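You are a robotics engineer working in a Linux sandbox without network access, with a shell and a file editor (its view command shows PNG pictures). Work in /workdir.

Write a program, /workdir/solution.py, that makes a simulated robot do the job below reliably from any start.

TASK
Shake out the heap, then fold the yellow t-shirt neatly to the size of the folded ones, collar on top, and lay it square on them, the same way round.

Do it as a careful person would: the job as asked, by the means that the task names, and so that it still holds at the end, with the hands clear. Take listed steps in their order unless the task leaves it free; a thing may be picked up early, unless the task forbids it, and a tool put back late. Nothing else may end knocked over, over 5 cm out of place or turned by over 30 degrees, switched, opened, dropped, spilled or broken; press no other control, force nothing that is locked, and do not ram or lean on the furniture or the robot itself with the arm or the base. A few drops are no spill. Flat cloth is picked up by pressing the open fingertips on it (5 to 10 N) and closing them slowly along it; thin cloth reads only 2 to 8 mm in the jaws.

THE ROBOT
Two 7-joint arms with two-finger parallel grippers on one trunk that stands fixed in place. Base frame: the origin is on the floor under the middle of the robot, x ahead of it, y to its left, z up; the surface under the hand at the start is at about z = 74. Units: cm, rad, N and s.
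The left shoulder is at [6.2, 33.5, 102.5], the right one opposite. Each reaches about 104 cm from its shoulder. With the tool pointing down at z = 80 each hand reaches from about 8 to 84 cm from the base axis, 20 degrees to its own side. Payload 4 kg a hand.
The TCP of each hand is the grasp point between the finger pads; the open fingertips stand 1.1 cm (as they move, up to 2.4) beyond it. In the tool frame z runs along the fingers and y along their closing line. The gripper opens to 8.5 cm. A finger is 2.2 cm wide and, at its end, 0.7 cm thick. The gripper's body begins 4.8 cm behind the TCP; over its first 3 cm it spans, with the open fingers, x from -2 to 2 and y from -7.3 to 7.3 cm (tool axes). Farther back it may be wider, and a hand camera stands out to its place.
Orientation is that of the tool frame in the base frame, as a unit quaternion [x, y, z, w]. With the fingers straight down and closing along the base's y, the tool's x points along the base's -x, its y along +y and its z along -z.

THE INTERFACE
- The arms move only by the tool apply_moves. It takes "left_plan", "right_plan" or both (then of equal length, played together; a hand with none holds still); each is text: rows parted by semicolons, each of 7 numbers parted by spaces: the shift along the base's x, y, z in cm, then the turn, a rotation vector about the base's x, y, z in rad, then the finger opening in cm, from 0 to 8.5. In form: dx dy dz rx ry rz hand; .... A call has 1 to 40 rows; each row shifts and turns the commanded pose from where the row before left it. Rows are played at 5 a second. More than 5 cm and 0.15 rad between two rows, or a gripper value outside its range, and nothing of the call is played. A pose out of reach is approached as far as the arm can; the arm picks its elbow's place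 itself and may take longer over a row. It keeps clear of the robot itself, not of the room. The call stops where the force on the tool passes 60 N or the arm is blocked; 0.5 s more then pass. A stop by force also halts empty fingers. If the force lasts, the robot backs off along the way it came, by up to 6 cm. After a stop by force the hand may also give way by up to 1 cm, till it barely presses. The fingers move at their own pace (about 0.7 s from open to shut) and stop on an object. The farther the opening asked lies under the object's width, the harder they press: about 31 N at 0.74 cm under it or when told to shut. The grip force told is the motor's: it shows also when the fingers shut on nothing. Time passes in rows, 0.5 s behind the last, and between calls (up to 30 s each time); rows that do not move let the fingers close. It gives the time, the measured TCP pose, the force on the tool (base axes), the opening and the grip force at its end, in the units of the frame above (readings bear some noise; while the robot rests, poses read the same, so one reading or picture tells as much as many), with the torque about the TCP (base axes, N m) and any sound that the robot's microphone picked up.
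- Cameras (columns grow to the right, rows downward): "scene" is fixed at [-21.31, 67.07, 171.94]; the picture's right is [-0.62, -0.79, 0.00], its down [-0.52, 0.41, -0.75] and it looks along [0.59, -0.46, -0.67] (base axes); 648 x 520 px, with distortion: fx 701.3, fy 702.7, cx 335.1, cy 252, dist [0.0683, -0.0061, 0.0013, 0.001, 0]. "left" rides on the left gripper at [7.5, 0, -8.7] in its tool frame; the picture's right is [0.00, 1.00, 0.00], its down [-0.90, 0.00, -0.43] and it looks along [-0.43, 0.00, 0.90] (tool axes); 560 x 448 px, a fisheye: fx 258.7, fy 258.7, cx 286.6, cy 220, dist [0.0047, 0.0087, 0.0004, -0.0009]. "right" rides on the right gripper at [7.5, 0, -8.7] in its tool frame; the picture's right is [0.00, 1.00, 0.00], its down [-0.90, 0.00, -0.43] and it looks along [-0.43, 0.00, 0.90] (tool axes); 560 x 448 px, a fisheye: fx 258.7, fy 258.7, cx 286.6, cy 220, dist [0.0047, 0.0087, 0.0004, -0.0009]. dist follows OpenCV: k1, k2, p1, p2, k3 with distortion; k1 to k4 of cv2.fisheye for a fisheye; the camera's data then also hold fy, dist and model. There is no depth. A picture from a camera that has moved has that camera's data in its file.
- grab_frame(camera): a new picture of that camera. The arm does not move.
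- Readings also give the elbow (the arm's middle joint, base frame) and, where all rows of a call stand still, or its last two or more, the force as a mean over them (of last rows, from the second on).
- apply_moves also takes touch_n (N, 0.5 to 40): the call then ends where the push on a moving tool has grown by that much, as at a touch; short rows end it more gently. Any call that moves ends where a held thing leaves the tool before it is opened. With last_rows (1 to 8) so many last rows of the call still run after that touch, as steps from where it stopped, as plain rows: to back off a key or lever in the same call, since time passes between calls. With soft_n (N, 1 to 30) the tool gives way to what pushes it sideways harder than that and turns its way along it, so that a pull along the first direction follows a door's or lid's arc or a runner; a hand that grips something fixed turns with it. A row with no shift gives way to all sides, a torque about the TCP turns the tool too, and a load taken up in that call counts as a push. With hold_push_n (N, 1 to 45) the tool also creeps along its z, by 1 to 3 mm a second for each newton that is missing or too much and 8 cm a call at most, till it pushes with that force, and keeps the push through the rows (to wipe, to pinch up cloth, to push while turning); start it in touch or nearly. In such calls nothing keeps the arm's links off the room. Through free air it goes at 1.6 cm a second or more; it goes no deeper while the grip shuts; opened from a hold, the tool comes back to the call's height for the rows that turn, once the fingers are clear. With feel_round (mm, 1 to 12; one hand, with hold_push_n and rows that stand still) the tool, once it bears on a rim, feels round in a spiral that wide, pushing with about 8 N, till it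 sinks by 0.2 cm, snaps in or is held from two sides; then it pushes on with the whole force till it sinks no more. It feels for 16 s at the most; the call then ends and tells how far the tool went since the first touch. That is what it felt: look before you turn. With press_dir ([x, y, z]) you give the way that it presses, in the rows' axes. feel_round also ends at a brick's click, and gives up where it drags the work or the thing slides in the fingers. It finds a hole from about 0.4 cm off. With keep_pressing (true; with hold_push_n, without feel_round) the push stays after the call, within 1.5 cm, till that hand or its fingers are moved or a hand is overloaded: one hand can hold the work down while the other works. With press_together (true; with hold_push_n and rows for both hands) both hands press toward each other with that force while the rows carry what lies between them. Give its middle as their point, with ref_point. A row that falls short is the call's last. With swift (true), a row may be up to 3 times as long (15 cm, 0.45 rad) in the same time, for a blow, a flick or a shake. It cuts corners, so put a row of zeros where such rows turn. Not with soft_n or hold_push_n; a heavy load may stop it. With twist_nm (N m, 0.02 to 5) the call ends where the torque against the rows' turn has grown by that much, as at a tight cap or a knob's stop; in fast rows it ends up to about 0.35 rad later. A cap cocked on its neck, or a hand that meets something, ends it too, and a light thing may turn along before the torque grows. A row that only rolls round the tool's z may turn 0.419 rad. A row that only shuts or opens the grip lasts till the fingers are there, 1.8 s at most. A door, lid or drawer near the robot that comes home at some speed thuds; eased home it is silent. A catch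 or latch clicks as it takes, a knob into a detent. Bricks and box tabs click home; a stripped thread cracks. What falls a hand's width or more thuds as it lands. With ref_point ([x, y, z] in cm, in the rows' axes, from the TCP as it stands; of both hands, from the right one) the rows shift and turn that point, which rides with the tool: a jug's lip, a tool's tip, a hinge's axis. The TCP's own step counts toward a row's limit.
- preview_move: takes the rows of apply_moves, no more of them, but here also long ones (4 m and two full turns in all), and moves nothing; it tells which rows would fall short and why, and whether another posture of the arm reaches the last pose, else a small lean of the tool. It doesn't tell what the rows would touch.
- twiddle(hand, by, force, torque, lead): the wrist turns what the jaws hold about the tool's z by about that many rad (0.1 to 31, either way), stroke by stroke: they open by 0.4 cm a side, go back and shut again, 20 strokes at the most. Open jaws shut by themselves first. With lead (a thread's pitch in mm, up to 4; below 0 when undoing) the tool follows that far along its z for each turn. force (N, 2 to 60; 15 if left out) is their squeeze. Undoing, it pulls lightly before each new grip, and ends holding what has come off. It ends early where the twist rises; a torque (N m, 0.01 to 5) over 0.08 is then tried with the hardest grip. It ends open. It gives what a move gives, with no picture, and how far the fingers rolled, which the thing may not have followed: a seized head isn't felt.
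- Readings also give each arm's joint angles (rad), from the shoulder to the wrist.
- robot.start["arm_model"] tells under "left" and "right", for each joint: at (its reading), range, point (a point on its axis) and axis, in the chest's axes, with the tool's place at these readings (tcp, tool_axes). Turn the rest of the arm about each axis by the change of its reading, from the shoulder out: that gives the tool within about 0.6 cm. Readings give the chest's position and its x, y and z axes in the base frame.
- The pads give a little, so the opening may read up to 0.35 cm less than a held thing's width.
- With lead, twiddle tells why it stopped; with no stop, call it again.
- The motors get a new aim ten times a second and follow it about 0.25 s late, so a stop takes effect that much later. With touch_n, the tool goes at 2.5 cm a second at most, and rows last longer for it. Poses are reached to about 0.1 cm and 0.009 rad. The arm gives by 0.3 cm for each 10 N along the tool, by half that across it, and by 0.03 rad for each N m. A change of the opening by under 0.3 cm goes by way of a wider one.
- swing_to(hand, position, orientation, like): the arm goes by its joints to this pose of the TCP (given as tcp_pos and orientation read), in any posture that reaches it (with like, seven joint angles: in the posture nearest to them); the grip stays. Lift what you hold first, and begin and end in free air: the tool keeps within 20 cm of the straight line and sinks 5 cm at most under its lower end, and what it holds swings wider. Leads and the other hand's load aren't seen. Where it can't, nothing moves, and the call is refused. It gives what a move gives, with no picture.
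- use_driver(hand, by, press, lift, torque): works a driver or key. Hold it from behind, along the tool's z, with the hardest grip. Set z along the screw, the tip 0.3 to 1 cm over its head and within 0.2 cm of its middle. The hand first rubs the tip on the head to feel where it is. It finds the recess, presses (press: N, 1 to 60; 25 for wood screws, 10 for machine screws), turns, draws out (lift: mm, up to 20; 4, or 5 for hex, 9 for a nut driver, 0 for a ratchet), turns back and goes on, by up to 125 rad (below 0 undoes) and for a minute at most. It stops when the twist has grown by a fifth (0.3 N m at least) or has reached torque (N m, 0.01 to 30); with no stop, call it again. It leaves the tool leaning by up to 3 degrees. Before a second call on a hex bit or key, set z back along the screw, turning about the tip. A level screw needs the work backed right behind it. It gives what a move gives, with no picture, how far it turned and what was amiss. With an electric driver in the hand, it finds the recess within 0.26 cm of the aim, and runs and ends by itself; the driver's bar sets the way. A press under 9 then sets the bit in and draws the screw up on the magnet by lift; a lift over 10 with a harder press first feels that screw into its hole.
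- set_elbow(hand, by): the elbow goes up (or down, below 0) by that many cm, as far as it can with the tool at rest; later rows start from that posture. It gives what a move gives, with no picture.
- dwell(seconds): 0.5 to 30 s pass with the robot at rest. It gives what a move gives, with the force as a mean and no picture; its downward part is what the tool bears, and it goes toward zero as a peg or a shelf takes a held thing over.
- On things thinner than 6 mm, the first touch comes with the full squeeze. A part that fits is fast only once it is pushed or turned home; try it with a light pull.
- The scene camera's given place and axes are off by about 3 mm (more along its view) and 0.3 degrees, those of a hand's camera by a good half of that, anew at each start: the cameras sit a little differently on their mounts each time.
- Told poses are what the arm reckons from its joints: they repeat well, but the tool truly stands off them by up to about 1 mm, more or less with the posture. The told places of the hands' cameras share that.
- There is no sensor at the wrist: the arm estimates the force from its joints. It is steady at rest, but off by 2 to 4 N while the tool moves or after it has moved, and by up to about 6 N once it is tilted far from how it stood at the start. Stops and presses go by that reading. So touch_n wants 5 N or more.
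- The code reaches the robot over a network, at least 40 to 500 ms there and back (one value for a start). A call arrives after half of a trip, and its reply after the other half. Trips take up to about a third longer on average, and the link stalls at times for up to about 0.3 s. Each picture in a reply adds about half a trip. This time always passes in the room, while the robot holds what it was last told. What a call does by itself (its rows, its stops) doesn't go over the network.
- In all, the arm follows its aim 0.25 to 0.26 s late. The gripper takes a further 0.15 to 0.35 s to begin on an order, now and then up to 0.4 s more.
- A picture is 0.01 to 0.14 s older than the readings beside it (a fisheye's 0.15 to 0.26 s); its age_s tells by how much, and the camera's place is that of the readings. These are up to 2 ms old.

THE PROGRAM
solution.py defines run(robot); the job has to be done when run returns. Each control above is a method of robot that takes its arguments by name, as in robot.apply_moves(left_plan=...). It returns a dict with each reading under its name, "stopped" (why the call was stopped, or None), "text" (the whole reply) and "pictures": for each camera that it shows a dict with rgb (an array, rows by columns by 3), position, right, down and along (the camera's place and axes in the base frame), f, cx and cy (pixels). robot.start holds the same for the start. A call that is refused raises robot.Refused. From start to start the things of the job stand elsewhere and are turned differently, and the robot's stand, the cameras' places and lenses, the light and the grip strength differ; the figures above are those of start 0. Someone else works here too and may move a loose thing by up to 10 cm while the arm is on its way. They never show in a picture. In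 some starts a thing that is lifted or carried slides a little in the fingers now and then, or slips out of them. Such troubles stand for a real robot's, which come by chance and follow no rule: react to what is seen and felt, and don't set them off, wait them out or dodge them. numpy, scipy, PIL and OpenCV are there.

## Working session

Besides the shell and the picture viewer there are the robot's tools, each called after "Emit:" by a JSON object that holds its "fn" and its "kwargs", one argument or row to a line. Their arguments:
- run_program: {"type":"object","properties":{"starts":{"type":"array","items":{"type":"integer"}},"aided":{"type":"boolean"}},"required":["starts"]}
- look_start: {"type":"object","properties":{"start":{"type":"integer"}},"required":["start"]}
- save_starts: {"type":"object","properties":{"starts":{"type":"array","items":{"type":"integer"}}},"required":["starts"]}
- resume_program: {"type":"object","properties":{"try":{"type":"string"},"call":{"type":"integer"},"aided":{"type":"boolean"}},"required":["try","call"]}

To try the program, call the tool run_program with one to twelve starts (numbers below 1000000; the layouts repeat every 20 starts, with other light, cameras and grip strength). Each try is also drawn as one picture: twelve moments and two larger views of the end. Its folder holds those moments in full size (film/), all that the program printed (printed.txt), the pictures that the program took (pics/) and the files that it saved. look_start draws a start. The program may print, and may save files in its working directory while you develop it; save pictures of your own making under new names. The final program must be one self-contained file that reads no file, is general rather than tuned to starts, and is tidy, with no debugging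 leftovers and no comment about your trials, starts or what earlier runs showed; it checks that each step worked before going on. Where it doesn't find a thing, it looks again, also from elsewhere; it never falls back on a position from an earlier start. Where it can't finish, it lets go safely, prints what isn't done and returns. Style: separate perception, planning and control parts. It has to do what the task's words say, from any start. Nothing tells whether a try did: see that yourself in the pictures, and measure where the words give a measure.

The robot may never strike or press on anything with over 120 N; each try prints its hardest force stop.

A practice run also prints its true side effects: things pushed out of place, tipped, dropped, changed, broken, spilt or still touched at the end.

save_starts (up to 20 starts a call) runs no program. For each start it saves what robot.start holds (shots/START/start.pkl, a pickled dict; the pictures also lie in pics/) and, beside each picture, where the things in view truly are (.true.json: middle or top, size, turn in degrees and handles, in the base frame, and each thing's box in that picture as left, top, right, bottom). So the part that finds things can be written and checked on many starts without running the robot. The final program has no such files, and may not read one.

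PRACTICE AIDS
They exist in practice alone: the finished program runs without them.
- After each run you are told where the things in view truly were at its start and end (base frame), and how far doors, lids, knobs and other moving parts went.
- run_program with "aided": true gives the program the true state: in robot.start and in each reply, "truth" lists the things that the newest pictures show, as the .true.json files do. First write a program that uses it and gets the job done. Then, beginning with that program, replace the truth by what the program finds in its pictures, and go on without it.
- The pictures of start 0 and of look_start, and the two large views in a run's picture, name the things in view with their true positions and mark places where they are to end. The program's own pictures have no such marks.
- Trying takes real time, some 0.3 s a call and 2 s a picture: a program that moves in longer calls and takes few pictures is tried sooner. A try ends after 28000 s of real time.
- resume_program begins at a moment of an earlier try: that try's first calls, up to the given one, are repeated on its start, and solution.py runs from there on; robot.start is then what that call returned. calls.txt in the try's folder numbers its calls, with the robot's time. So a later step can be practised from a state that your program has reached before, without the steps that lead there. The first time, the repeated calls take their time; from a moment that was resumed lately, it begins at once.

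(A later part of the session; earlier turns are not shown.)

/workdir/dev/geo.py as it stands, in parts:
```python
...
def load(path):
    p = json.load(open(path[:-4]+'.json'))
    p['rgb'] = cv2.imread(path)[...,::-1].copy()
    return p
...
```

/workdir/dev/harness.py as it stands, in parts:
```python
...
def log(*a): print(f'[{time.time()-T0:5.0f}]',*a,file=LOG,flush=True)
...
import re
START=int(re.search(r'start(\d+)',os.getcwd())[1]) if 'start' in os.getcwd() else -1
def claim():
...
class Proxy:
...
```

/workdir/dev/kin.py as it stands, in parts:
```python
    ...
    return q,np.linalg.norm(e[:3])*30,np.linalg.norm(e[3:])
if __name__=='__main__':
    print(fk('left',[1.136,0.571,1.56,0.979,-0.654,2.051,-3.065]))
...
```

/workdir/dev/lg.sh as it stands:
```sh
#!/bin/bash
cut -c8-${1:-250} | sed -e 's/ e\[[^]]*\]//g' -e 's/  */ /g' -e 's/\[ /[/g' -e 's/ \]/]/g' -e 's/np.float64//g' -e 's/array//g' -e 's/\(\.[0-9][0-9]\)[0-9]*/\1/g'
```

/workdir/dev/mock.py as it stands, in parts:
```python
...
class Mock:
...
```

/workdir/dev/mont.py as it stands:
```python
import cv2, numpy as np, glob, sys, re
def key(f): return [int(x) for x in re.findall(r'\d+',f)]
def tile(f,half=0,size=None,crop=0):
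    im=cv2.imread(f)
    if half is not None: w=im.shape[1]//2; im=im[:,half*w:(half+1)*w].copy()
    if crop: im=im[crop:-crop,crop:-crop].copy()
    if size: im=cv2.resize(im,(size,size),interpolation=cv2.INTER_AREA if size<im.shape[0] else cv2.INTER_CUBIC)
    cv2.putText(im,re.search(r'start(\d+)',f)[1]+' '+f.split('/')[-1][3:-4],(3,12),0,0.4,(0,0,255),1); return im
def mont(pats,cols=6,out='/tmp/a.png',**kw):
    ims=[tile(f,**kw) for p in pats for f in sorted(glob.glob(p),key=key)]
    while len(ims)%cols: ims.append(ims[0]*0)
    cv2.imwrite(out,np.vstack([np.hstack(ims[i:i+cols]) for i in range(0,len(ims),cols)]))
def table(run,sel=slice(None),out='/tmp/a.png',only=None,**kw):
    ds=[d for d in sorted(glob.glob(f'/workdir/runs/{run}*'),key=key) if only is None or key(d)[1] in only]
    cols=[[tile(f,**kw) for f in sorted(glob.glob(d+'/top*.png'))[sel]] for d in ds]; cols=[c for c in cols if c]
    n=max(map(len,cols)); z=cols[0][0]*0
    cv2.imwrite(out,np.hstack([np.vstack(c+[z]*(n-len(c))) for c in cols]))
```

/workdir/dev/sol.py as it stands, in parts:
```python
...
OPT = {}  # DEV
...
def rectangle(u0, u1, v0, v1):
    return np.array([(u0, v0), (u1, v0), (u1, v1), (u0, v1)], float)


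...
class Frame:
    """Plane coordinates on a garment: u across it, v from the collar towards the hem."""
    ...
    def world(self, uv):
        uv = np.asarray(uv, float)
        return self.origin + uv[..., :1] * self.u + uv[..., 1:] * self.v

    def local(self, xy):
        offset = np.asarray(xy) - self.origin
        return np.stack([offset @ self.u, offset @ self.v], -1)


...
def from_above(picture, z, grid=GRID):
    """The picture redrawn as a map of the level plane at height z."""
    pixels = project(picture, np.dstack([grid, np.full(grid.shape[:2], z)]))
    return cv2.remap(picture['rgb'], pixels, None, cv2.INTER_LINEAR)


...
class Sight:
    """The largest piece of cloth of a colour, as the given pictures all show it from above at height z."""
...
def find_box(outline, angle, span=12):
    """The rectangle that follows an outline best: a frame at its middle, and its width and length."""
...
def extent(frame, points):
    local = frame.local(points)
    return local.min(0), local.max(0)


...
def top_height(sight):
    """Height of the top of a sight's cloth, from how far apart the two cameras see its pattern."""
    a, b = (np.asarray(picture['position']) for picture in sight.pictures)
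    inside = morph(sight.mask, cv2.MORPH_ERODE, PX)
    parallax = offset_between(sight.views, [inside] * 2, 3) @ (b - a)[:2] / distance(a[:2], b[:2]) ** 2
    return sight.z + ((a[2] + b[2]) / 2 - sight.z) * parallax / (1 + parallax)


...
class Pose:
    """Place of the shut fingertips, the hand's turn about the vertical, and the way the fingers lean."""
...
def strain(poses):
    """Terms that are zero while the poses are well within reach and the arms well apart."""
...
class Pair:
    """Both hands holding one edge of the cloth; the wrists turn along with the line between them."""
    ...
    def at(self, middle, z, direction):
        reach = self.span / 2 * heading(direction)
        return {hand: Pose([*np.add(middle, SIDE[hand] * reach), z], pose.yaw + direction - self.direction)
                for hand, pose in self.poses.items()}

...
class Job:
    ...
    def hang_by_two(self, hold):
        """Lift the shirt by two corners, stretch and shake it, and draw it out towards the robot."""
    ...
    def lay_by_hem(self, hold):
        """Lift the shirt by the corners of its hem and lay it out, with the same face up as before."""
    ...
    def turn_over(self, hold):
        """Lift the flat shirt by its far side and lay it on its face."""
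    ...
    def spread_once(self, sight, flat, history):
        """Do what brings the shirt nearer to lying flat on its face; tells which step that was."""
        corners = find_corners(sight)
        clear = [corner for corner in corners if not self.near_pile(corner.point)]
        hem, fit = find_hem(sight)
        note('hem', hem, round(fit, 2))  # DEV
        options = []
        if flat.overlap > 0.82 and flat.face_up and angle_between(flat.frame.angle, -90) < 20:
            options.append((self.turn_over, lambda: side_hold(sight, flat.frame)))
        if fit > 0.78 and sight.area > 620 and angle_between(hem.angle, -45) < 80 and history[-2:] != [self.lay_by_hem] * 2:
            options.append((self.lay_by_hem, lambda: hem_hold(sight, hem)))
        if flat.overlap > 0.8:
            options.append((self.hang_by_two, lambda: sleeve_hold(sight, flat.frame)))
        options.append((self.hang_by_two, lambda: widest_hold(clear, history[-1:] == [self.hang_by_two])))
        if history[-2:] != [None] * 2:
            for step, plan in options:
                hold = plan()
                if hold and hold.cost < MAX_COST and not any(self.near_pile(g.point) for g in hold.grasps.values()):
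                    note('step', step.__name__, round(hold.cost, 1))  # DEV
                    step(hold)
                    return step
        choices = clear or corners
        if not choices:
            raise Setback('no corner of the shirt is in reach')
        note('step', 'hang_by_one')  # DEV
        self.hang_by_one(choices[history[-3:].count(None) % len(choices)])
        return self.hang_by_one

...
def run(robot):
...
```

```bash
cd /workdir/dev; cat >> mock.py <<'E'
def swing(s,hand,position,orientation,like):
    r=s.r=dict(s.r); r[hand+'_tcp_pos']=position; r[hand+'_orientation']=orientation; r[hand+'_joint angles']=list(like); return r
Mock.swing_to=swing
E
mkdir -p /tmp/dry_start1; cd /tmp/dry_start1; rm -f *; cat > /tmp/dry.py <<'E'
import sys,time; sys.path.insert(0,'/workdir/dev')
from harness import *
from mock import *
import sol
S=sight
pics=[S('007_start19',0),S('006_start19',0),S('006_start19',1),S('006_start19',2),S('006_start19',3),S('006_start1',4),S('006_start12',3),S('006_start12',4),S('006_start12',5),S('006_start12',6),S('007_start19',3),S('007_start19',4),S('007_start19',5),S('007_start19',0),S('013_start19',1)]
worst=[]
e=sol.eased
def eased(p,level=False):
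    r=e(p,level)
    if not level and r[1]>2.5: log('   STRAIN',round(r[1],1),{h:(q.tip,q.lean) for h,q in r[0].items()})
    return r
sol.eased=eased
sol.OPT['attempts']=1
t=time.time(); m=Mock(pics); sol.run(Proxy(m)); print(time.time()-t,m.r['t'])
E
python3 /tmp/dry.py; grep -E ">>>|STRAIN" log.txt | /workdir/dev/lg.sh 220
```

```text
The shirt lies folded on the pile.
6.881755352020264 263.20000000000016
 >>> pile (Frame(origin=([45.7, -27.7]), angle=(-165.35)), ([17.7, 19.7]), (77.57))
 >>> see 269 Flat(frame=Frame(origin=([35.6, -2.8]), angle=63), overlap=(0.24), flaw=(604.72), face_up=True)
 >>> hem Frame(origin=([37. , 20.1]), angle=177) 0.54
 >>> step hang_by_one
 >>> see 602 Flat(frame=Frame(origin=([52.8, 5.2]), angle=120), overlap=(0.54), flaw=(310.24), face_up=True)
 >>> hem Frame(origin=([52.7, 29.2]), angle=18) 0.72
 >>> step hang_by_two 0.2
 >>> span 46.99
 >>> see 878 Flat(frame=Frame(origin=([39.3, 40.6]), angle=276.04), overlap=(0.68), flaw=(155.36), face_up=True)
 >>> hem Frame(origin=([53.2, 20.2]), angle=18) 0.71
 >>> step hang_by_two 0.7
 >>> span 47.00
 >>> see 706 Flat(frame=Frame(origin=([33.8, -3.]), angle=78), overlap=(0.60), flaw=(234.32), face_up=False)
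 >>> hem Frame(origin=([51.5, 16.8]), angle=0) 0.99
 >>> step lay_by_hem 0.3
 >>> see 1057 Flat(frame=Frame(origin=([48.5, 32.5]), angle=263.98), overlap=(0.91), flaw=(0.88), face_up=True)
 >>> hem Frame(origin=([45.4, -4.]), angle=267) 0.95
 >>> step turn_over 0.0
 >>> see 913 Flat(frame=Frame(origin=([61.5, 15.4]), angle=175.46), overlap=(0.80), flaw=(61.64), face_up=False)
 >>> hem Frame(origin=([28.5, 16.9]), angle=183) 0.99
 >>> step hang_by_two 0.0
 >>> span 46.99
 >>> see 916 Flat(frame=Frame(origin=([49.2, 28.9]), angle=263.37), overlap=(0.80), flaw=(80.96), face_up=False)
 >>> hem Frame(origin=([46.4, -3.5]), angle=267) 0.97
 >>> step lay_by_hem 0.3
 >>> see 934 Flat(frame=Frame(origin=([46.7, 28.6]), angle=266.54), overlap=(0.81), flaw=(76.28), face_up=False)
 >>> hem Frame(origin=([44.9, -4.]), angle=267) 0.99
 >>> step lay_by_hem 0.2
 >>> see 926 Flat(frame=Frame(origin=([47.6, 27.]), angle=264.80), overlap=(0.79), flaw=(103.96), face_up=False)
 >>> hem Frame(origin=([45.8, -4.]), angle=270) 0.95
 >>> step hang_by_two 0.3
 >>> span 46.99
 >>> see 1106 Flat(frame=Frame(origin=([46.2, 36.5]), angle=270.06), overlap=(0.95), flaw=(0.0), face_up=False)
 >>> parcel Parcel(frame=Frame(origin=([45.9, 36.3]), angle=(270.56)), size=([17.2, 37.9]), jut=(1.15))
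 >>> parcel Parcel(frame=Frame(origin=([46., 36.]), angle=(268.56)), size=([18.9, 19.2]), jut=(0.36))
 >>> pile (Frame(origin=([45.7, -27.7]), angle=(-165.35)), ([17.7, 19.7]), (77.57))
 >>> error 1.95
```

```bash
cd /workdir; sed -i 's/if flat.overlap > 0.8:/if flat.overlap > 0.77:/' dev/sol.py; cat > solution.py <<'E'
import sys
sys.path.insert(0,'/workdir/dev')
from harness import *
def run(robot):
    sol.OPT.update(seam=(33,36)[START%2],steps=10,attempts=1); log('OPT',sol.OPT)
    sol.run(Proxy(robot))
E
```

```text
(no output)
```

Emit:
{"fn": "run_program", "kwargs": {
  "starts": [0,1,2,3,4,5,6,7,8,9,11,12],
  "aided": true
}}

```text
start 0: the program ran to its end; ended at 345 s after 142 calls; force stops 0; side effects: none; picture: runs/016_start0/film.png
truly, at the start (base frame, cm): yellow t-shirt middle [45.1, 14.6, 77.4], its own corners (two of the hem, then the upper outer ends) [[54.8, 17.8, 74.3], [45.6, 18.1, 74.1], [38.3, 21.8, 74.4], [48.6, 5.1, 74.1]], the middle of its top edge [35.7, 10.6, 75.1], 23% lying open; folded pink t-shirt middle [41.0, -26.6, 77.0], turned -110.0 degrees; folded blue t-shirt middle [41.3, -26.3, 75.0], turned -113.0 degrees
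truly, at the end (base frame, cm): yellow t-shirt middle [45.8, 15.8, 74.5], its own corners (two of the hem, then the upper outer ends) [[61.1, -2.3, 74.2], [35.1, -0.8, 74.2], [34.9, 26.2, 75.1], [61.7, 25.5, 74.1]], the middle of its top edge [43.6, 33.3, 74.2], 87% lying open; folded pink t-shirt middle [41.0, -26.6, 77.0], turned -110.0 degrees; folded blue t-shirt middle [41.3, -26.3, 75.0], turned -113.0 degrees
The shirt is not folded on the pile: the shirt would not lie flat.

start 1: the program ran to its end; ended at 326 s after 151 calls; force stops 1, the hardest at 60 N; side effects: none; picture: runs/016_start1/film.png
truly, at the start (base frame, cm): yellow t-shirt middle [45.8, 12.2, 77.1], its own corners (two of the hem, then the upper outer ends) [[39.9, 12.0, 74.2], [40.7, 16.9, 74.1], [44.8, 21.8, 74.1], [48.3, 9.9, 74.1]], the middle of its top edge [44.0, 16.3, 77.6], 20% lying open; folded pink t-shirt middle [42.8, -23.5, 77.0], turned -115.0 degrees; folded blue t-shirt middle [43.0, -23.3, 75.0], turned -118.0 degrees
truly, at the end (base frame, cm): yellow t-shirt middle [42.7, 17.5, 74.6], its own corners (two of the hem, then the upper outer ends) [[29.3, 32.4, 75.3], [51.5, 36.5, 74.2], [64.1, 15.0, 74.1], [30.0, 3.1, 76.1]], the middle of its top edge [46.4, 1.1, 74.5], 87% lying open; folded pink t-shirt middle [42.8, -23.5, 77.0], turned -115.0 degrees; folded blue t-shirt middle [43.0, -23.3, 75.0], turned -118.0 degrees
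The shirt is not folded on the pile: the shirt would not lie flat.

start 2: the program ran to its end; ended at 266 s after 130 calls; force stops 0; side effects: none; picture: runs/016_start2/film.png
truly, at the start (base frame, cm): yellow t-shirt middle [45.2, 14.6, 77.4], its own corners (two of the hem, then the upper outer ends) [[54.8, 17.7, 74.3], [45.6, 18.1, 74.1], [38.3, 21.8, 74.4], [48.6, 5.1, 74.1]], the middle of its top edge [35.7, 10.6, 75.1], 23% lying open; folded pink t-shirt middle [45.8, -26.7, 77.0], turned -59.0 degrees; folded blue t-shirt middle [45.8, -26.0, 75.0], turned -62.0 degrees
truly, at the end (base frame, cm): yellow t-shirt middle [45.6, -27.4, 79.3], its own corners (two of the hem, then the upper outer ends) [[47.2, -14.8, 78.8], [56.7, -30.3, 78.2], [49.9, -24.9, 78.8], [42.2, -23.0, 79.4]], the middle of its top edge [54.8, -22.7, 78.2], 32% lying open; folded pink t-shirt middle [45.8, -26.7, 77.0], turned -59.0 degrees; folded blue t-shirt middle [45.8, -26.0, 75.0], turned -62.0 degrees
The shirt is not folded on the pile: the shirt does not lie square on the pile.

start 3: the program ran to its end; ended at 323 s after 149 calls; force stops 0; side effects: none; picture: runs/016_start3/film.png
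truly, at the start (base frame, cm): yellow t-shirt middle [45.2, 14.6, 77.4], its own corners (two of the hem, then the upper outer ends) [[54.8, 17.7, 74.3], [45.6, 18.1, 74.1], [38.3, 21.8, 74.4], [48.6, 5.1, 74.1]], the middle of its top edge [35.7, 10.6, 75.1], 23% lying open; folded pink t-shirt middle [43.3, -26.1, 77.0], turned -69.0 degrees; folded blue t-shirt middle [43.6, -25.0, 75.0], turned -71.0 degrees
truly, at the end (base frame, cm): yellow t-shirt middle [37.8, 15.2, 75.0], its own corners (two of the hem, then the upper outer ends) [[31.3, 5.9, 74.2], [36.3, 4.5, 77.9], [29.8, 34.6, 75.8], [55.6, 7.2, 74.8]], the middle of its top edge [46.1, 28.1, 74.2], 61% lying open; folded pink t-shirt middle [43.3, -26.1, 77.0], turned -69.0 degrees; folded blue t-shirt middle [43.6, -25.0, 75.0], turned -71.0 degrees
The shirt is not folded on the pile: the shirt would not lie flat.

start 4: the program ran to its end; ended at 166 s after 90 calls; force stops 0; side effects: none; picture: runs/016_start4/film.png
truly, at the start (base frame, cm): yellow t-shirt middle [44.2, 14.8, 77.1], its own corners (two of the hem, then the upper outer ends) [[50.1, 15.0, 74.2], [49.3, 10.1, 74.1], [45.1, 5.3, 74.1], [41.7, 17.1, 74.1]], the middle of its top edge [45.9, 10.8, 77.6], 20% lying open; folded pink t-shirt middle [45.8, -22.7, 77.0], turned -81.0 degrees; folded blue t-shirt middle [46.3, -21.8, 75.0], turned -84.0 degrees
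truly, at the end (base frame, cm): yellow t-shirt middle [45.9, -23.0, 79.4], its own corners (two of the hem, then the upper outer ends) [[53.3, -14.3, 78.6], [53.3, -29.9, 78.2], [47.4, -23.0, 79.1], [46.4, -17.0, 79.2]], the middle of its top edge [56.2, -21.9, 78.0], 32% lying open; folded blue t-shirt middle [46.3, -21.8, 75.0], turned -84.0 degrees
The shirt is not folded on the pile: the shirt does not lie square on the pile.

start 5: the program ran to its end; ended at 257 s after 141 calls; force stops 0; side effects: none; picture: runs/016_start5/film.png
truly, at the start (base frame, cm): yellow t-shirt middle [45.2, 14.6, 77.4], its own corners (two of the hem, then the upper outer ends) [[54.8, 17.7, 74.3], [45.6, 18.1, 74.1], [38.3, 21.8, 74.4], [48.6, 5.1, 74.1]], the middle of its top edge [35.7, 10.6, 75.1], 23% lying open; folded pink t-shirt middle [45.2, -25.6, 77.0], turned -113.0 degrees; folded blue t-shirt middle [45.5, -25.4, 75.0], turned -116.0 degrees
truly, at the end (base frame, cm): yellow t-shirt middle [44.3, -25.5, 79.3], its own corners (two of the hem, then the upper outer ends) [[55.3, -23.4, 79.0], [50.6, -36.0, 78.4], [48.2, -31.7, 79.5], [43.9, -23.1, 79.5]], the middle of its top edge [53.4, -29.0, 78.4], 29% lying open; folded pink t-shirt middle [45.2, -25.6, 77.0], turned -113.0 degrees; folded blue t-shirt middle [45.5, -25.4, 75.0], turned -116.0 degrees
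The shirt lies folded on the pile.

start 6: the program ran to its end; ended at 202 s after 101 calls; force stops 0; side effects: none; picture: runs/016_start6/film.png
truly, at the start (base frame, cm): yellow t-shirt middle [44.8, 12.4, 77.4], its own corners (two of the hem, then the upper outer ends) [[35.2, 9.3, 74.3], [44.4, 8.9, 74.1], [51.7, 5.2, 74.4], [41.4, 21.9, 74.1]], the middle of its top edge [54.3, 16.4, 75.1], 23% lying open; folded pink t-shirt middle [41.5, -28.7, 77.0], turned -116.0 degrees; folded blue t-shirt middle [41.7, -28.5, 75.0], turned -118.0 degrees
truly, at the end (base frame, cm): yellow t-shirt middle [40.5, -28.3, 79.4], its own corners (two of the hem, then the upper outer ends) [[50.6, -27.7, 78.9], [44.3, -41.1, 78.5], [41.5, -29.3, 78.9], [44.6, -26.2, 79.4]], the middle of its top edge [48.1, -33.9, 78.6], 29% lying open; folded pink t-shirt middle [41.4, -28.7, 77.0], turned -116.0 degrees; folded blue t-shirt middle [41.7, -28.5, 75.0], turned -118.0 degrees
The shirt lies folded on the pile.

start 7: the program ran to its end; ended at 174 s after 87 calls; force stops 0; side effects: none; picture: runs/016_start7/film.png
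truly, at the start (base frame, cm): yellow t-shirt middle [44.2, 14.8, 77.1], its own corners (two of the hem, then the upper outer ends) [[50.1, 15.0, 74.2], [49.3, 10.1, 74.1], [45.1, 5.3, 74.1], [41.7, 17.1, 74.1]], the middle of its top edge [45.9, 10.8, 77.6], 20% lying open; folded pink t-shirt middle [43.3, -29.5, 77.0], turned -69.0 degrees; folded blue t-shirt middle [43.6, -28.4, 75.0], turned -72.0 degrees
truly, at the end (base frame, cm): yellow t-shirt middle [42.7, -30.2, 79.4], its own corners (two of the hem, then the upper outer ends) [[48.6, -18.6, 79.3], [52.1, -31.9, 79.0], [44.2, -36.2, 78.9], [43.3, -28.3, 79.2]], the middle of its top edge [52.7, -27.9, 78.3], 29% lying open; folded pink t-shirt middle [43.3, -29.5, 77.0], turned -69.0 degrees; folded blue t-shirt middle [43.6, -28.4, 75.0], turned -72.0 degrees
The shirt lies folded on the pile.

start 8: the program ran to its end; ended at 325 s after 140 calls; force stops 0; side effects: none; picture: runs/016_start8/film.png
truly, at the start (base frame, cm): yellow t-shirt middle [45.8, 12.2, 77.1], its own corners (two of the hem, then the upper outer ends) [[39.9, 12.0, 74.2], [40.7, 16.9, 74.1], [44.9, 21.7, 74.1], [48.3, 9.9, 74.1]], the middle of its top edge [44.0, 16.2, 77.6], 20% lying open; folded pink t-shirt middle [44.9, -29.0, 77.0], turned -93.0 degrees; folded blue t-shirt middle [45.4, -28.5, 75.0], turned -95.0 degrees
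truly, at the end (base frame, cm): yellow t-shirt middle [47.1, 16.9, 74.5], its own corners (two of the hem, then the upper outer ends) [[60.8, -3.1, 74.5], [32.8, -2.1, 75.4], [33.5, 29.7, 75.3], [66.1, 24.2, 74.1]], the middle of its top edge [47.7, 34.5, 74.2], 90% lying open; folded pink t-shirt middle [44.9, -29.0, 77.0], turned -93.0 degrees; folded blue t-shirt middle [45.4, -28.5, 75.0], turned -95.0 degrees
The shirt is not folded on the pile: the shirt would not lie flat.

start 9: the program ran to its end; ended at 304 s after 148 calls; force stops 0; side effects: none; picture: runs/016_start9/film.png
truly, at the start (base frame, cm): yellow t-shirt middle [44.2, 14.8, 77.1], its own corners (two of the hem, then the upper outer ends) [[50.1, 15.0, 74.2], [49.3, 10.1, 74.1], [45.1, 5.3, 74.1], [41.7, 17.1, 74.1]], the middle of its top edge [46.0, 10.8, 77.6], 20% lying open; folded pink t-shirt middle [46.0, -23.9, 77.0], turned -102.0 degrees; folded blue t-shirt middle [46.5, -23.5, 75.0], turned -104.0 degrees
truly, at the end (base frame, cm): yellow t-shirt middle [42.6, 17.7, 74.7], its own corners (two of the hem, then the upper outer ends) [[29.4, 1.3, 74.2], [47.8, 1.7, 75.2], [64.8, 17.3, 74.7], [28.2, 32.1, 76.6]], the middle of its top edge [47.9, 33.6, 75.0], 80% lying open; folded pink t-shirt middle [46.0, -23.9, 77.0], turned -102.0 degrees; folded blue t-shirt middle [46.5, -23.5, 75.0], turned -104.0 degrees
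The shirt is not folded on the pile: the shirt would not lie flat.

start 11: the program ran to its end; ended at 167 s after 91 calls; force stops 0; side effects: none; picture: runs/016_start11/film.png
truly, at the start (base frame, cm): yellow t-shirt middle [44.2, 14.8, 77.1], its own corners (two of the hem, then the upper outer ends) [[50.1, 15.0, 74.2], [49.3, 10.1, 74.1], [45.1, 5.3, 74.1], [41.7, 17.1, 74.1]], the middle of its top edge [46.0, 10.8, 77.6], 20% lying open; folded pink t-shirt middle [44.4, -25.9, 77.0], turned -72.0 degrees; folded blue t-shirt middle [44.7, -24.9, 75.0], turned -74.0 degrees
truly, at the end (base frame, cm): yellow t-shirt middle [43.8, -25.7, 79.3], its own corners (two of the hem, then the upper outer ends) [[50.1, -17.3, 78.7], [54.8, -29.9, 79.1], [46.5, -30.2, 79.1], [42.6, -24.7, 79.2]], the middle of its top edge [52.9, -22.7, 78.4], 30% lying open; folded pink t-shirt middle [44.4, -25.9, 77.0], turned -72.0 degrees; folded blue t-shirt middle [44.7, -24.9, 75.0], turned -74.0 degrees
The shirt is not folded on the pile: the shirt does not lie square on the pile.

start 12: the program ran to its end; ended at 192 s after 102 calls; force stops 0; side effects: none; picture: runs/016_start12/film.png
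truly, at the start (base frame, cm): yellow t-shirt middle [44.8, 12.4, 77.4], its own corners (two of the hem, then the upper outer ends) [[35.2, 9.3, 74.3], [44.4, 8.9, 74.1], [51.7, 5.2, 74.4], [41.4, 22.0, 74.1]], the middle of its top edge [54.3, 16.5, 75.1], 23% lying open; folded pink t-shirt middle [44.1, -29.1, 77.0], turned -105.0 degrees; folded blue t-shirt middle [44.5, -28.7, 75.0], turned -108.0 degrees
truly, at the end (base frame, cm): yellow t-shirt middle [43.5, -29.1, 79.3], its own corners (two of the hem, then the upper outer ends) [[53.1, -26.3, 78.8], [50.8, -39.0, 78.8], [46.3, -33.1, 78.8], [47.3, -24.4, 79.6]], the middle of its top edge [52.3, -32.6, 78.4], 28% lying open; folded pink t-shirt middle [44.1, -29.0, 77.0], turned -105.0 degrees; folded blue t-shirt middle [44.5, -28.7, 75.0], turned -108.0 degrees
The shirt lies folded on the pile.
```

```bash
cd /workdir/dev; python3 -c "
from mont import *
table('016',sel=slice(1,None),size=130)"; cp /tmp/a.png /tmp/b.png; cat > steps.sh <<'E'
#!/bin/bash
for d in $(ls -d /workdir/runs/$1* | sort -V); do echo -n "${d##*start}: "; grep -E ">>> (step|span|setback|SETBACK|error|parcel|see)" $d/log.txt | sed -e 's/.*>>> //' -e 's/np.float64//g' -e 's/see \([0-9]*\) .*overlap=(\(....\).*flaw=(\([0-9]*\).*face_up=\(.\).*/[\1 \2 \3\4]/' -e 's/step hang_by_one/ONE/;s/step hang_by_two.*/TWO/;s/step lay_by_hem.*/HEM/;s/step turn_over.*/FLIP/;s/span \([0-9]*\).*/\1/' -e 's/parcel.*size=array(\(.*\)), jut=(\(...\).*/\1j\2/' -e 's/\(error ....\).*/\1/' | tr '\n' ' '; echo; done
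E
chmod +x steps.sh; ./steps.sh 016
```

```text
0: [274 0.24 598T] ONE [490 0.44 409T] TWO 40 [444 0.40 450T] TWO 42 [686 0.61 269T] TWO 35 [644 0.57 257F] HEM [600 0.53 292F] TWO 29 [706 0.63 214F] TWO 43 [895 0.69 175F] HEM [1162 0.94 0T] FLIP [1080 0.90 11F] HEM SETBACK the shirt would not lie flat 
1: [231 0.20 647F] ONE [340 0.30 531F] TWO 33 [584 0.52 313F] TWO 39 [808 0.69 160T] HEM setback the arms stopped 55 cm short [378 0.33 506F] TWO 42 [670 0.61 249T] TWO 32 [1103 0.87 0F] TWO 43 [858 0.67 174F] HEM setback the arms stopped 40 cm short [354 0.31 523T] TWO 46 [853 0.67 165T] TWO 30 SETBACK the shirt would not lie flat 
2: [269 0.24 605T] ONE [505 0.45 409F] TWO 45 [706 0.59 254F] TWO 44 [870 0.67 184F] HEM [1145 0.95 0T] FLIP [1047 0.86 19F] HEM [1037 0.92 0F] [18.1, 38.2]j1.0 [18.4, 19. ]j0.9 error 4.04 SETBACK the shirt does not lie square on the pile 
3: [267 0.23 608T] ONE [478 0.42 415T] TWO 40 [538 0.50 360T] TWO 36 [458 0.41 429T] TWO 39 [389 0.39 422T] TWO 39 [459 0.44 408T] TWO 36 [542 0.43 411T] TWO 36 [424 0.42 390F] TWO 31 [479 0.43 414T] TWO 37 [422 0.42 398T] TWO 36 SETBACK the shirt would not lie flat 
4: [242 0.21 631F] ONE [435 0.38 452F] TWO 41 [945 0.70 175F] HEM [1156 0.95 0F] [17.8, 38.8]j0.4 [18.1, 19.3]j0.4 error 2.41 SETBACK the shirt does not lie square on the pile 
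5: [270 0.24 604T] ONE [575 0.51 331T] TWO 43 [694 0.60 248F] TWO 42 [864 0.67 178F] HEM [1135 0.95 0T] FLIP setback the cloth is not in the fingers [1123 0.95 0T] FLIP [1021 0.87 15F] HEM [1103 0.96 0F] [17.9, 38.6]j0.3 [18.3, 19.4]j0.3 error 2.11 
6: [273 0.24 603T] ONE [681 0.60 261T] TWO 45 [848 0.66 165T] TWO 44 [832 0.63 201F] HEM [1129 0.95 0F] [17.2, 38.8]j0.7 [17.3, 20.3]j0.3 error 1.99 
7: [238 0.21 636F] ONE [401 0.36 494F] TWO 42 [934 0.68 198F] HEM [1115 0.95 0F] [18.2, 38.5]j0.5 [18.4, 19. ]j0.1 error 1.35 
8: [230 0.20 641F] ONE [334 0.29 563F] TWO 34 [619 0.56 294F] TWO 39 [774 0.66 174T] HEM setback the arms stopped 55 cm short [320 0.28 564F] TWO 35 [858 0.75 101T] TWO 32 [1083 0.87 2F] TWO 43 [841 0.65 197F] HEM [1110 0.96 0T] FLIP [1035 0.86 20F] HEM SETBACK the shirt would not lie flat 
9: [248 0.22 630F] ONE [355 0.31 527F] ONE [462 0.41 430F] TWO 38 [558 0.50 329F] TWO 36 [695 0.62 205F] TWO 40 [639 0.57 272F] TWO 36 [725 0.64 177F] TWO 42 [566 0.52 338F] TWO 35 [486 0.43 429F] TWO 42 [468 0.44 411F] TWO 32 SETBACK the shirt would not lie flat 
11: [241 0.21 630F] ONE [437 0.39 446F] TWO 42 [947 0.68 196F] HEM [1130 0.95 0F] [17.8, 38.6]j0.3 [18.2, 19.1]j0.3 error 2.34 SETBACK the shirt does not lie square on the pile 
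12: [274 0.24 607T] ONE [629 0.56 312T] TWO 45 [882 0.69 154T] TWO 44 [864 0.66 182F] HEM [1159 0.94 0F] [16.9, 38.6]j0.8 [17.3, 19.6]j0.3 error 1.70 
```

View /tmp/b.png

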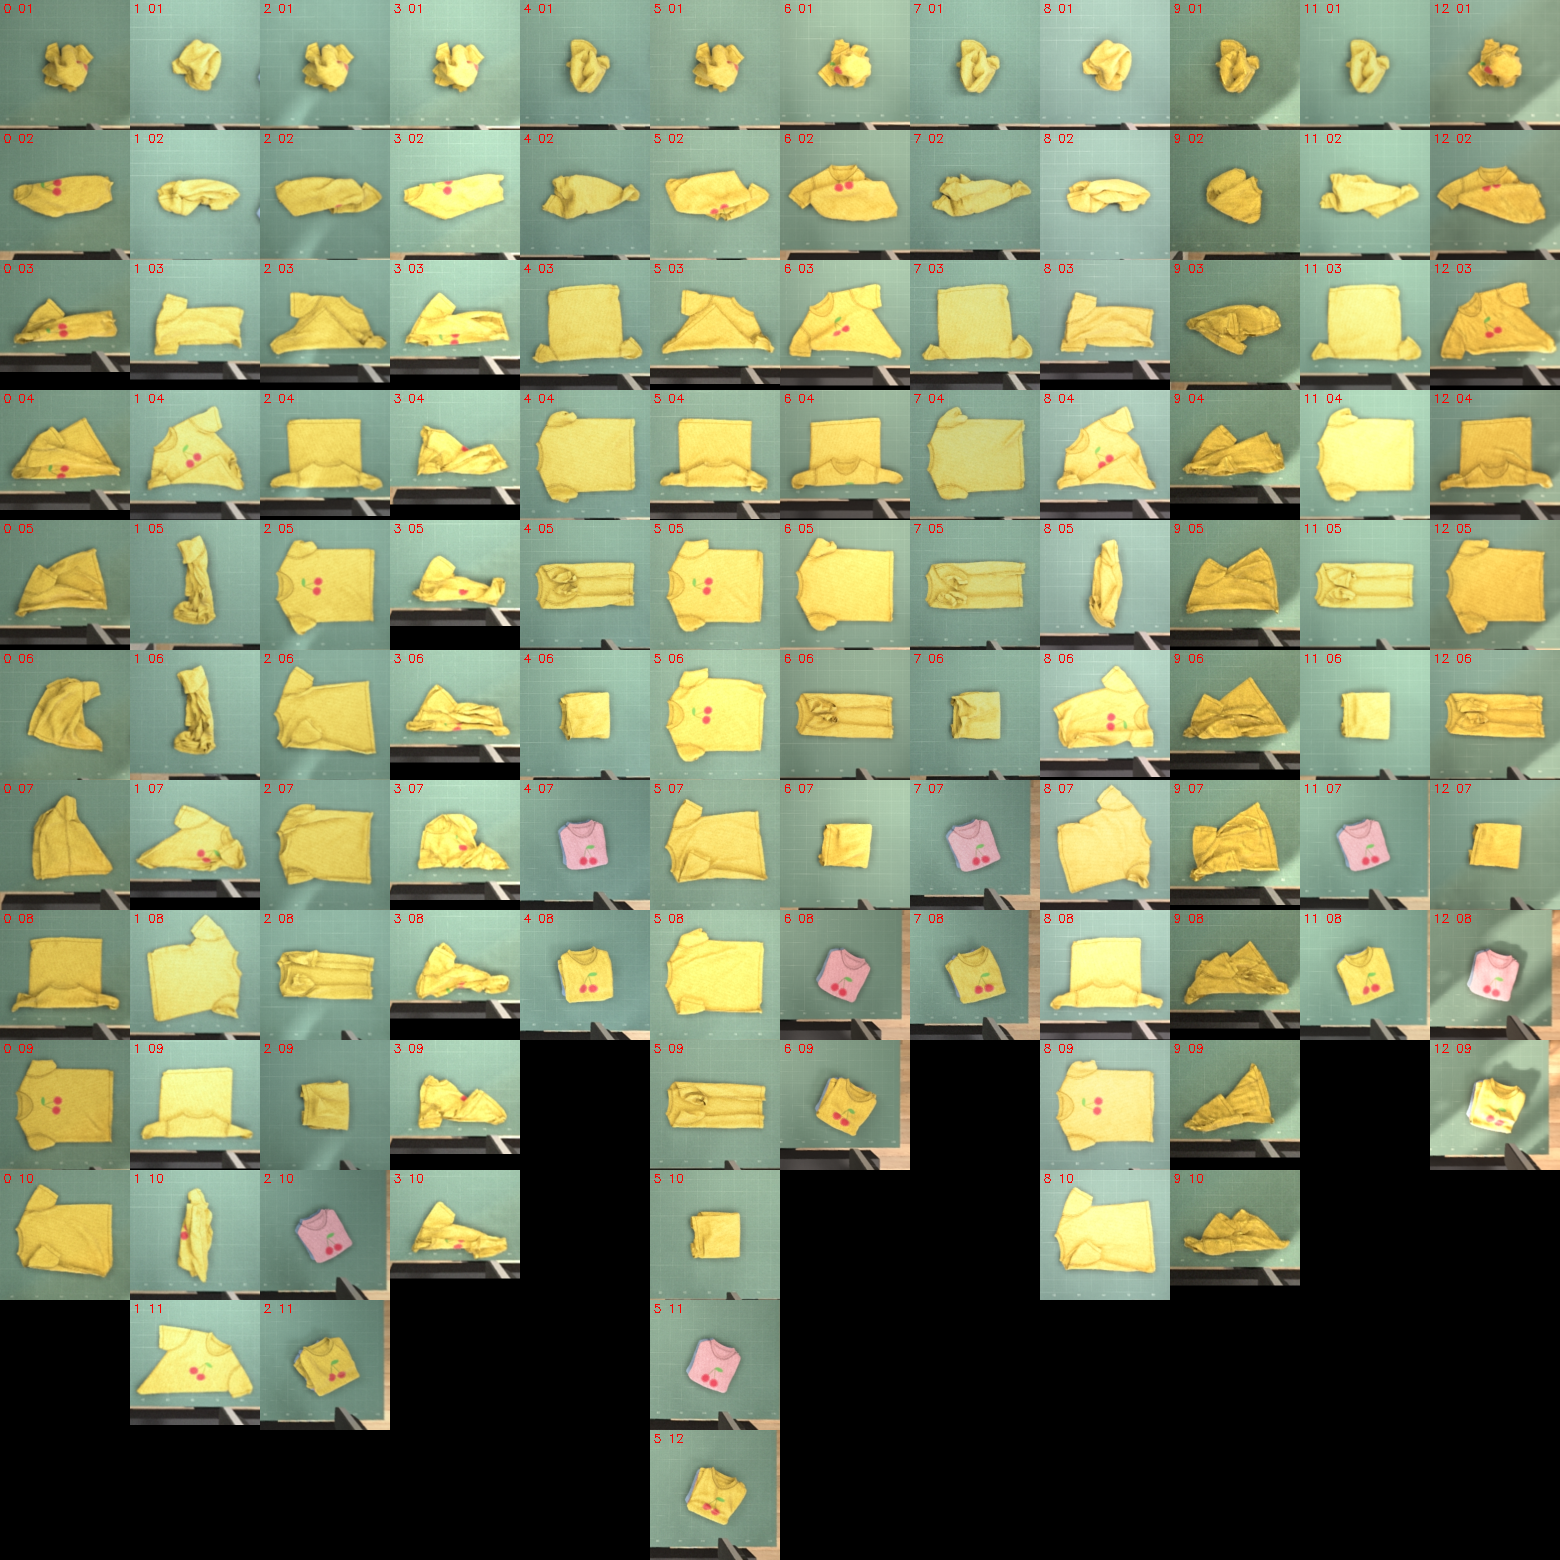

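```bash
cd /workdir/dev; cat > ends.py <<'E'
import sys,glob,pickle,json,cv2,numpy as np,re
sys.path.insert(0,'/workdir/dev'); import sol
def truth(st):
    return [t for t in json.load(open(sorted(glob.glob(f'/workdir/shots/{st%20}/pics/*scene*.true.json'))[0]))['things'] if 'pink' in t['name']][0]
def end(d,n=256,which=(0,1)):
    st=int(re.search(r'start(\d+)',d)[1]); T=truth(st); P,z=pickle.load(open(sorted(glob.glob(d+'/sight*.pkl'))[-1],'rb'))
    if z<78.1: return []
    F=sol.Frame(np.array(T['centre'][:2]),T['yaw']+270); k=n/29; uv=(np.mgrid[:n,:n][::-1].transpose(1,2,0)-n/2)/k; out=[]
    s=sol.Sight(P,79.2); lo,hi=sol.extent(F,s.outline); box,size=sol.find_box(s.outline,F.angle)
    print(d.split('/')[-1],'c',T['yaw']+90,'lo',lo.round(1),'hi',hi.round(1),'ext',(hi-lo).round(1),'box',size.round(1),F.local(box.origin).round(1),round(box.angle-F.angle),'top',round(sol.top_height(s),1))
    for i in which:
        v=sol.from_above(P[i],79.2,F.world(uv))[...,::-1].copy()
        for m,c in((0,(255,0,0)),(2.5,(0,0,255))): cv2.rectangle(v,(int(n/2-(9+m)*k),int(n/2-(9.95+m)*k)),(int(n/2+(9+m)*k),int(n/2+(9.95+m)*k)),c,1)
        cv2.putText(v,d.split('/')[-1].replace('start',''),(3,12),0,.4,(0,0,0),1); out.append(v)
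    return out
if __name__=='__main__':
    ds=[d for r in sys.argv[1:] for d in sorted(glob.glob(f'/workdir/runs/{r}*'),key=lambda d:int(d.split('start')[-1]))]
    ims=[v for d in ds for v in end(d,which=(0,1) if not sys.argv[0].endswith('1.py') else (1,))]
    while len(ims)>6 and len(ims)%6: ims.append(ims[0]*0)
    cv2.imwrite('/tmp/a.png',np.vstack([np.hstack(ims[i:i+6]) for i in range(0,len(ims),6)]))
E
ln -sf ends.py ends1.py; python3 ends.py 016; for s in 1 8; do grep -B5 "setback" ../runs/016_start$s/log.txt | ./lg.sh 330 | grep -v pinch; done
```

```text
016_start2 c 31.0 lo [-10.  -10.8] hi [11.8 10. ] ext [21.7 20.8] box [19.8 19.4] [ 0.9 -0. ] -8 top 80.5
016_start4 c 9.0 lo [ -9.2 -11.6] hi [10.8 10.1] ext [20.  21.8] box [18.8 20.1] [ 0.8 -0.6] -4 top 80.7
016_start5 c -23.0 lo [-9.6 -9.8] hi [10.5 10. ] ext [20.1 19.8] box [18.4 18.7] [0.3 0.5] 0 top 80.7
016_start6 c -26.0 lo [-9.9 -9.8] hi [10.3 10.2] ext [20.1 20. ] box [18.8 18.5] [0.1 0.7] 2 top 80.7
016_start7 c 21.0 lo [ -9.6 -11. ] hi [ 9.4 10.1] ext [19. 21.] box [17.9 19.4] [ 0.1 -0.1] -2 top 80.8
016_start11 c 18.0 lo [-10.3 -10.6] hi [ 9.4 10. ] ext [19.7 20.5] box [18.6 19. ] [-0.5  0. ] 2 top 80.2
016_start12 c -15.0 lo [ -9.6 -10.6] hi [10.1  9.6] ext [19.7 20.2] box [17.9 18.7] [ 0.3 -0.1] 2 top 80.4
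 #53 t=108.8 lay_by_hem l:[61.7 33. 117.7] y-173 ln[17 -6] F[0 0 -1] o0.24 g24 q-0.1,0.4,-0.1,-0.1 r:[32.2 33. 117.5] y-173 ln[3 35] F[1 0 -1] o0.24 g24 q1.3,0.6,0.4,-0.8 
 #54 t=110.3 shake/lay_by_hem l:[61.7 33.1 117.7] y-173 ln[17 -6] F[0 -1 0] o0.24 g24 q-0.1,0.4,-0.1,-0.1 r:[32.1 33. 117.6] y-173 ln[3 35] F[0 -1 -2] o0.24 g24 q1.3,0.6,0.4,-0.8 
 #55 t=113.7 lay_by_hem l:[61.8 34.8 116.4] y-173 ln[15 30] F[1 -1 0] o0.24 g24 q-0.0,0.5,-0.7,-0.6 r:[32.1 35. 116.2] y-173 ln[16 29] F[0 -1 -2] o0.24 g24 q1.4,0.6,0.5,-1.0 
 TEXT ['left hand out of reach, approached as far as the arm can: row 5 (row 5: the arm would meet the other arm; short by 0.2 cm and 0.07 rad)']
 >>> setback the arms stopped 55 cm short

 #114 t=240.6 lay_by_hem l:[59.2 33.1 117.7] y-180 ln[10 -7] F[-1 1 0] o0.36 g24 q0.0,0.4,0.2,0.1 r:[34.8 32.9 117.4] y-180 ln[6 35] F[0 1 -1] o0.32 g24 q0.8,0.6,-0.6,-1.3 
 #115 t=242.1 shake/lay_by_hem l:[59.1 33.1 117.7] y-180 ln[10 -7] F[2 0 0] o0.36 g24 q0.0,0.4,0.2,0.1 r:[34.8 32.9 117.5] y-180 ln[6 35] F[0 -1 -2] o0.32 g23 q0.8,0.6,-0.6,-1.3 
 #116 t=244.2 lay_by_hem l:[59.2 27.6 102.6] y-180 ln[3 -8] F[-1 -2 0] o0.36 g24 q0.1,0.5,0.2,0.1 r:[34.8 27.6 102.8] y-181 ln[3 23] F[0 -1 0] o0.32 g24 q0.7,0.7,-0.6,-1.3 STOP stopped in row 7 (right hand): the force on the tool passed its limit at 60 N (the readings are from after 
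 >>> setback the arms stopped 40 cm short
 #53 t=120.8 lay_by_hem l:[62.1 33. 117.7] y-185 ln[18 -7] F[2 1 0] o0.21 g44 q0.2,0.4,0.6,0.3 r:[31.8 32.9 117.9] y-185 ln[4 34] F[-1 0 1] o0.23 g44 q1.3,0.6,0.4,-1.1 
 #54 t=122.5 shake/lay_by_hem l:[62.1 33. 117.6] y-185 ln[18 -7] F[1 0 -1] o0.21 g44 q0.2,0.4,0.6,0.3 r:[31.8 32.9 117.7] y-185 ln[4 34] F[-1 0 1] o0.23 g44 q1.3,0.6,0.4,-1.1 
 #55 t=127.9 lay_by_hem l:[62.1 34.8 116.3] y-185 ln[16 31] F[0 0 0] o0.21 g44 q-0.0,0.5,-0.7,-0.4 r:[31.8 35. 116.2] y-185 ln[17 28] F[0 0 2] o0.23 g44 q1.5,0.6,0.5,-1.2 
 TEXT ['left hand out of reach, approached as far as the arm can: row 6 (row 6: the arm would meet the other arm; short by 0.5 cm and 0.12 rad)']
 >>> setback the arms stopped 55 cm short
```

View /tmp/a.png

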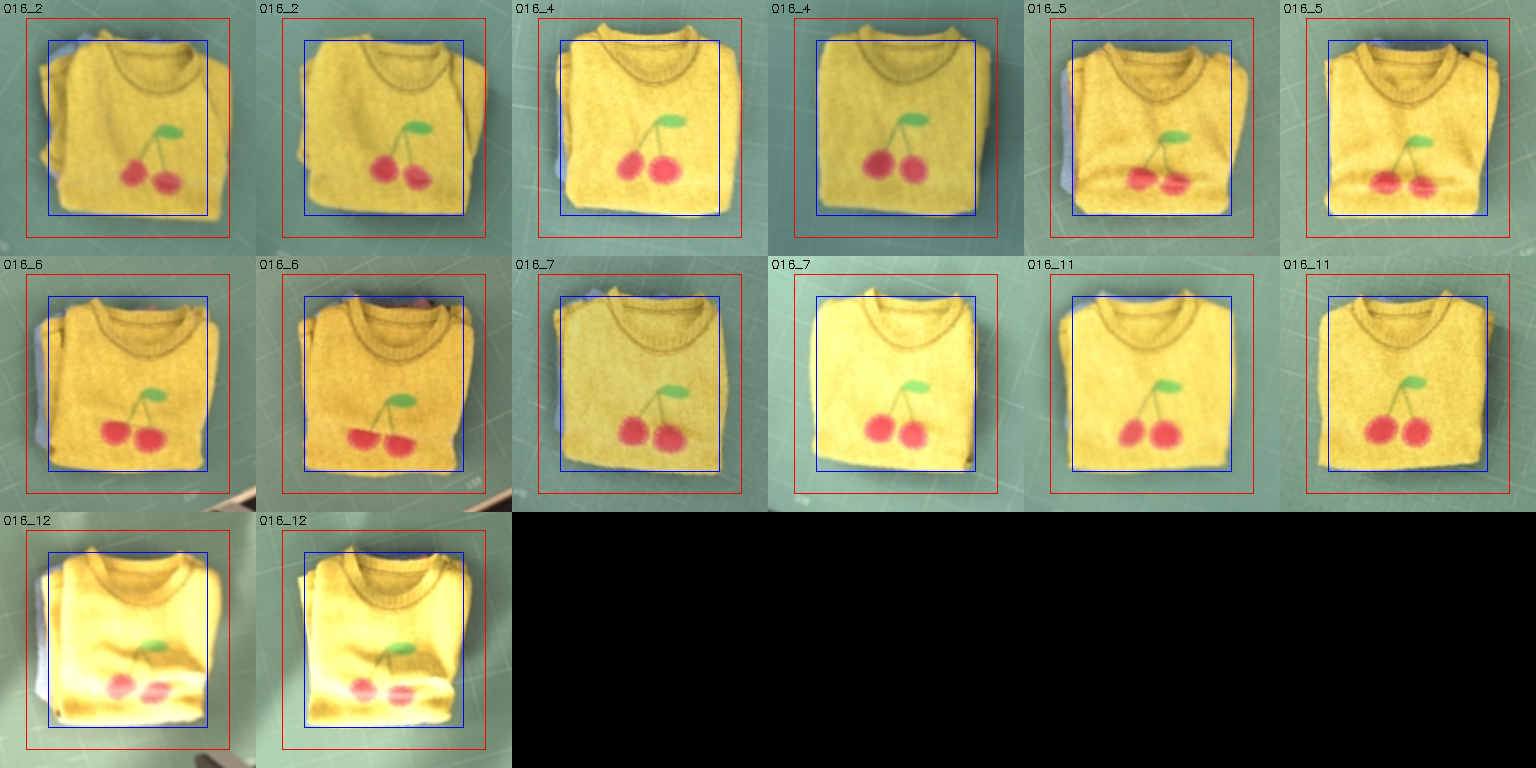

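```bash
cd /workdir/dev; grep -E "^\S* *\S* #11[2-8] " ../runs/016_start1/log.txt | cut -c1-900 | sed -e 's/  */ /g'; ls ../runs/016_start1 ../runs/016_start1/film | head -60 | tr '\n' ' '; python3 - <<'E'
from sol import *
np.set_printoptions(precision=1,suppress=True)
for span,yaw in ((24.4,-180),(26,-180),(29.6,-173)):
    pr=Pair({'left':Pose([47+span/2,33,118],yaw),'right':Pose([47-span/2,33,118],yaw)})
    for y,z in ((33,118),(38,114),(25,100),(12,86)):
        p,c=eased(pr.at([47,y],z,0)); print(span,y,z,p['left'].lean,p['right'].lean,round(c,2),strain(p).round(1)[[0,2,5,7,10]])
E
```

```text
[ 1202] #112 t=233.6 pinch/lay_by_hem l:[50.9 29.2 74.1] y-87 ln[0 0] F[ 2 -2 6] o0.44 g8 e[ 34 25 133] q0.3,0.7,0.4,-1.3 r:[52.3 4.9 74.2] y-87 ln[0 0] F[-3 -2 8] o0.53 g8 e[ 41 -21 122] q0.4,1.1,-0.7,0.5 
[ 1218] #113 t=235.8 tighten/pinch/lay_by_hem l:[50.9 29.2 74.2] y-87 ln[0 0] F[ 1 -2 1] o0.36 g24 e[ 33 25 133] q0.3,0.7,0.4,-1.3 r:[52.3 4.9 74.2] y-87 ln[0 0] F[-1 -1 2] o0.36 g24 e[ 41 -21 122] q0.4,1.1,-0.7,0.5 
[ 1244] #114 t=240.6 lay_by_hem l:[ 59.2 33.1 117.7] y-180 ln[10 -7] F[-1 1 0] o0.36 g24 e[ 24 33 141] q0.0,0.4,0.2,0.1 r:[ 34.8 32.9 117.4] y-180 ln[ 6 35] F[ 0 1 -1] o0.32 g24 e[ 23 -16 137] q0.8,0.6,-0.6,-1.3 
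[ 1252] #115 t=242.1 shake/lay_by_hem l:[ 59.1 33.1 117.7] y-180 ln[10 -7] F[2 0 0] o0.36 g24 e[ 24 33 141] q0.0,0.4,0.2,0.1 r:[ 34.8 32.9 117.5] y-180 ln[ 6 35] F[ 0 -1 -2] o0.32 g23 e[ 23 -16 137] q0.8,0.6,-0.6,-1.3 
[ 1270] #116 t=244.2 lay_by_hem l:[ 59.2 27.6 102.6] y-180 ln[ 3 -8] F[-1 -2 0] o0.36 g24 e[ 26 31 139] q0.1,0.5,0.2,0.1 r:[ 34.8 27.6 102.8] y-181 ln[ 3 23] F[ 0 -1 0] o0.32 g24 e[ 25 -16 136] q0.7,0.7,-0.6,-1.3 STOP stopped in row 7 (right hand): the force on the tool passed its limit at 60 N (the readings are from after the stop); the commanded pose is now the measured one
[ 1287] #117 t=248.3 recover l:[53.2 17.1 78. ] y-180 ln[ 1 -2] F[ 3 -1 0] o0.36 g24 e[ 31 23 134] q0.4,0.7,0.2,-0.1 r:[28.8 17. 78.1] y-181 ln[-1 4] F[ 0 -2 -1] o0.32 g24 e[ 27 -10 131] q0.8,0.8,-0.5,-1.5 
[ 1296] #118 t=250.2 let_go/recover l:[53.2 17.1 78.2] y-180 ln[ 1 -2] F[ 2 0 -1] o5.03 g0 e[ 31 23 134] q0.4,0.7,0.2,-0.1 r:[28.8 17. 78.3] y-181 ln[-1 4] F[ 0 -1 -1] o5.03 g0 e[ 27 -10 131] q0.8,0.8,-0.5,-1.5 
../runs/016_start1: calls.txt film film.png log.txt pics printed.txt sight00.pkl sight01.pkl sight02.pkl sight03.pkl sight04.pkl sight05.pkl sight06.pkl sight07.pkl sight08.pkl sight09.pkl sight10.pkl sight11.pkl solution.py top00.png top01.png top02.png top03.png top04.png top05.png top06.png top07.png top08.png top09.png top10.png top11.png  ../runs/016_start1/film: 00_0s.png 01_19s.png 02_41s.png 03_60s.png 04_78s.png 05_109s.png 06_128s.png 07_167s.png 08_196s.png 09_232s.png 10_291s.png 11_326s.png 24.4 33 118 [10.3 -7.1] [ 7.8 34.9] 2.11 [0.  0.  0.1 0.  0.2]
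24.4 38 114 [ 9.8 -3.1] [ 6.8 37.5] 2.21 [0.  0.  0.2 0.  0.1]
24.4 25 100 [ 1.9 -9.5] [ 1.2 19.2] 1.2 [0.  0.  0.  0.  0.1]
24.4 12 86 [-1.5 -4.3] [5.  6.3] 0.51 [0. 0. 0. 0. 0.]
26 33 118 [12.4 -7. ] [ 6.6 34.9] 2.13 [0.  0.  0.1 0.  0.1]
26 38 114 [11.4 -2.7] [ 4.9 37.8] 2.22 [0.  0.  0.2 0.  0.1]
26 25 100 [ 1.  -9.6] [ 2.3 19.2] 1.21 [0.  0.  0.  0.  0.1]
26 12 86 [-0.2 -4.2] [3.8 6.3] 0.47 [0.  0.  0.  0.  0.1]
29.6 33 118 [17.2 -6.7] [ 3.9 34.8] 2.21 [0.  0.  0.1 0.  0.2]
29.6 38 114 [15.8 97.2] [37.8 18.7] 9.72 [0.  2.9 3.5 0.  6.2]
29.6 25 100 [ 1.5 -9.2] [ 1.3 19.1] 1.19 [0.  0.  0.  0.  0.1]
29.6 12 86 [ 1.2 -3.7] [1.3 6.5] 0.43 [0. 0. 0. 0. 0.]
```

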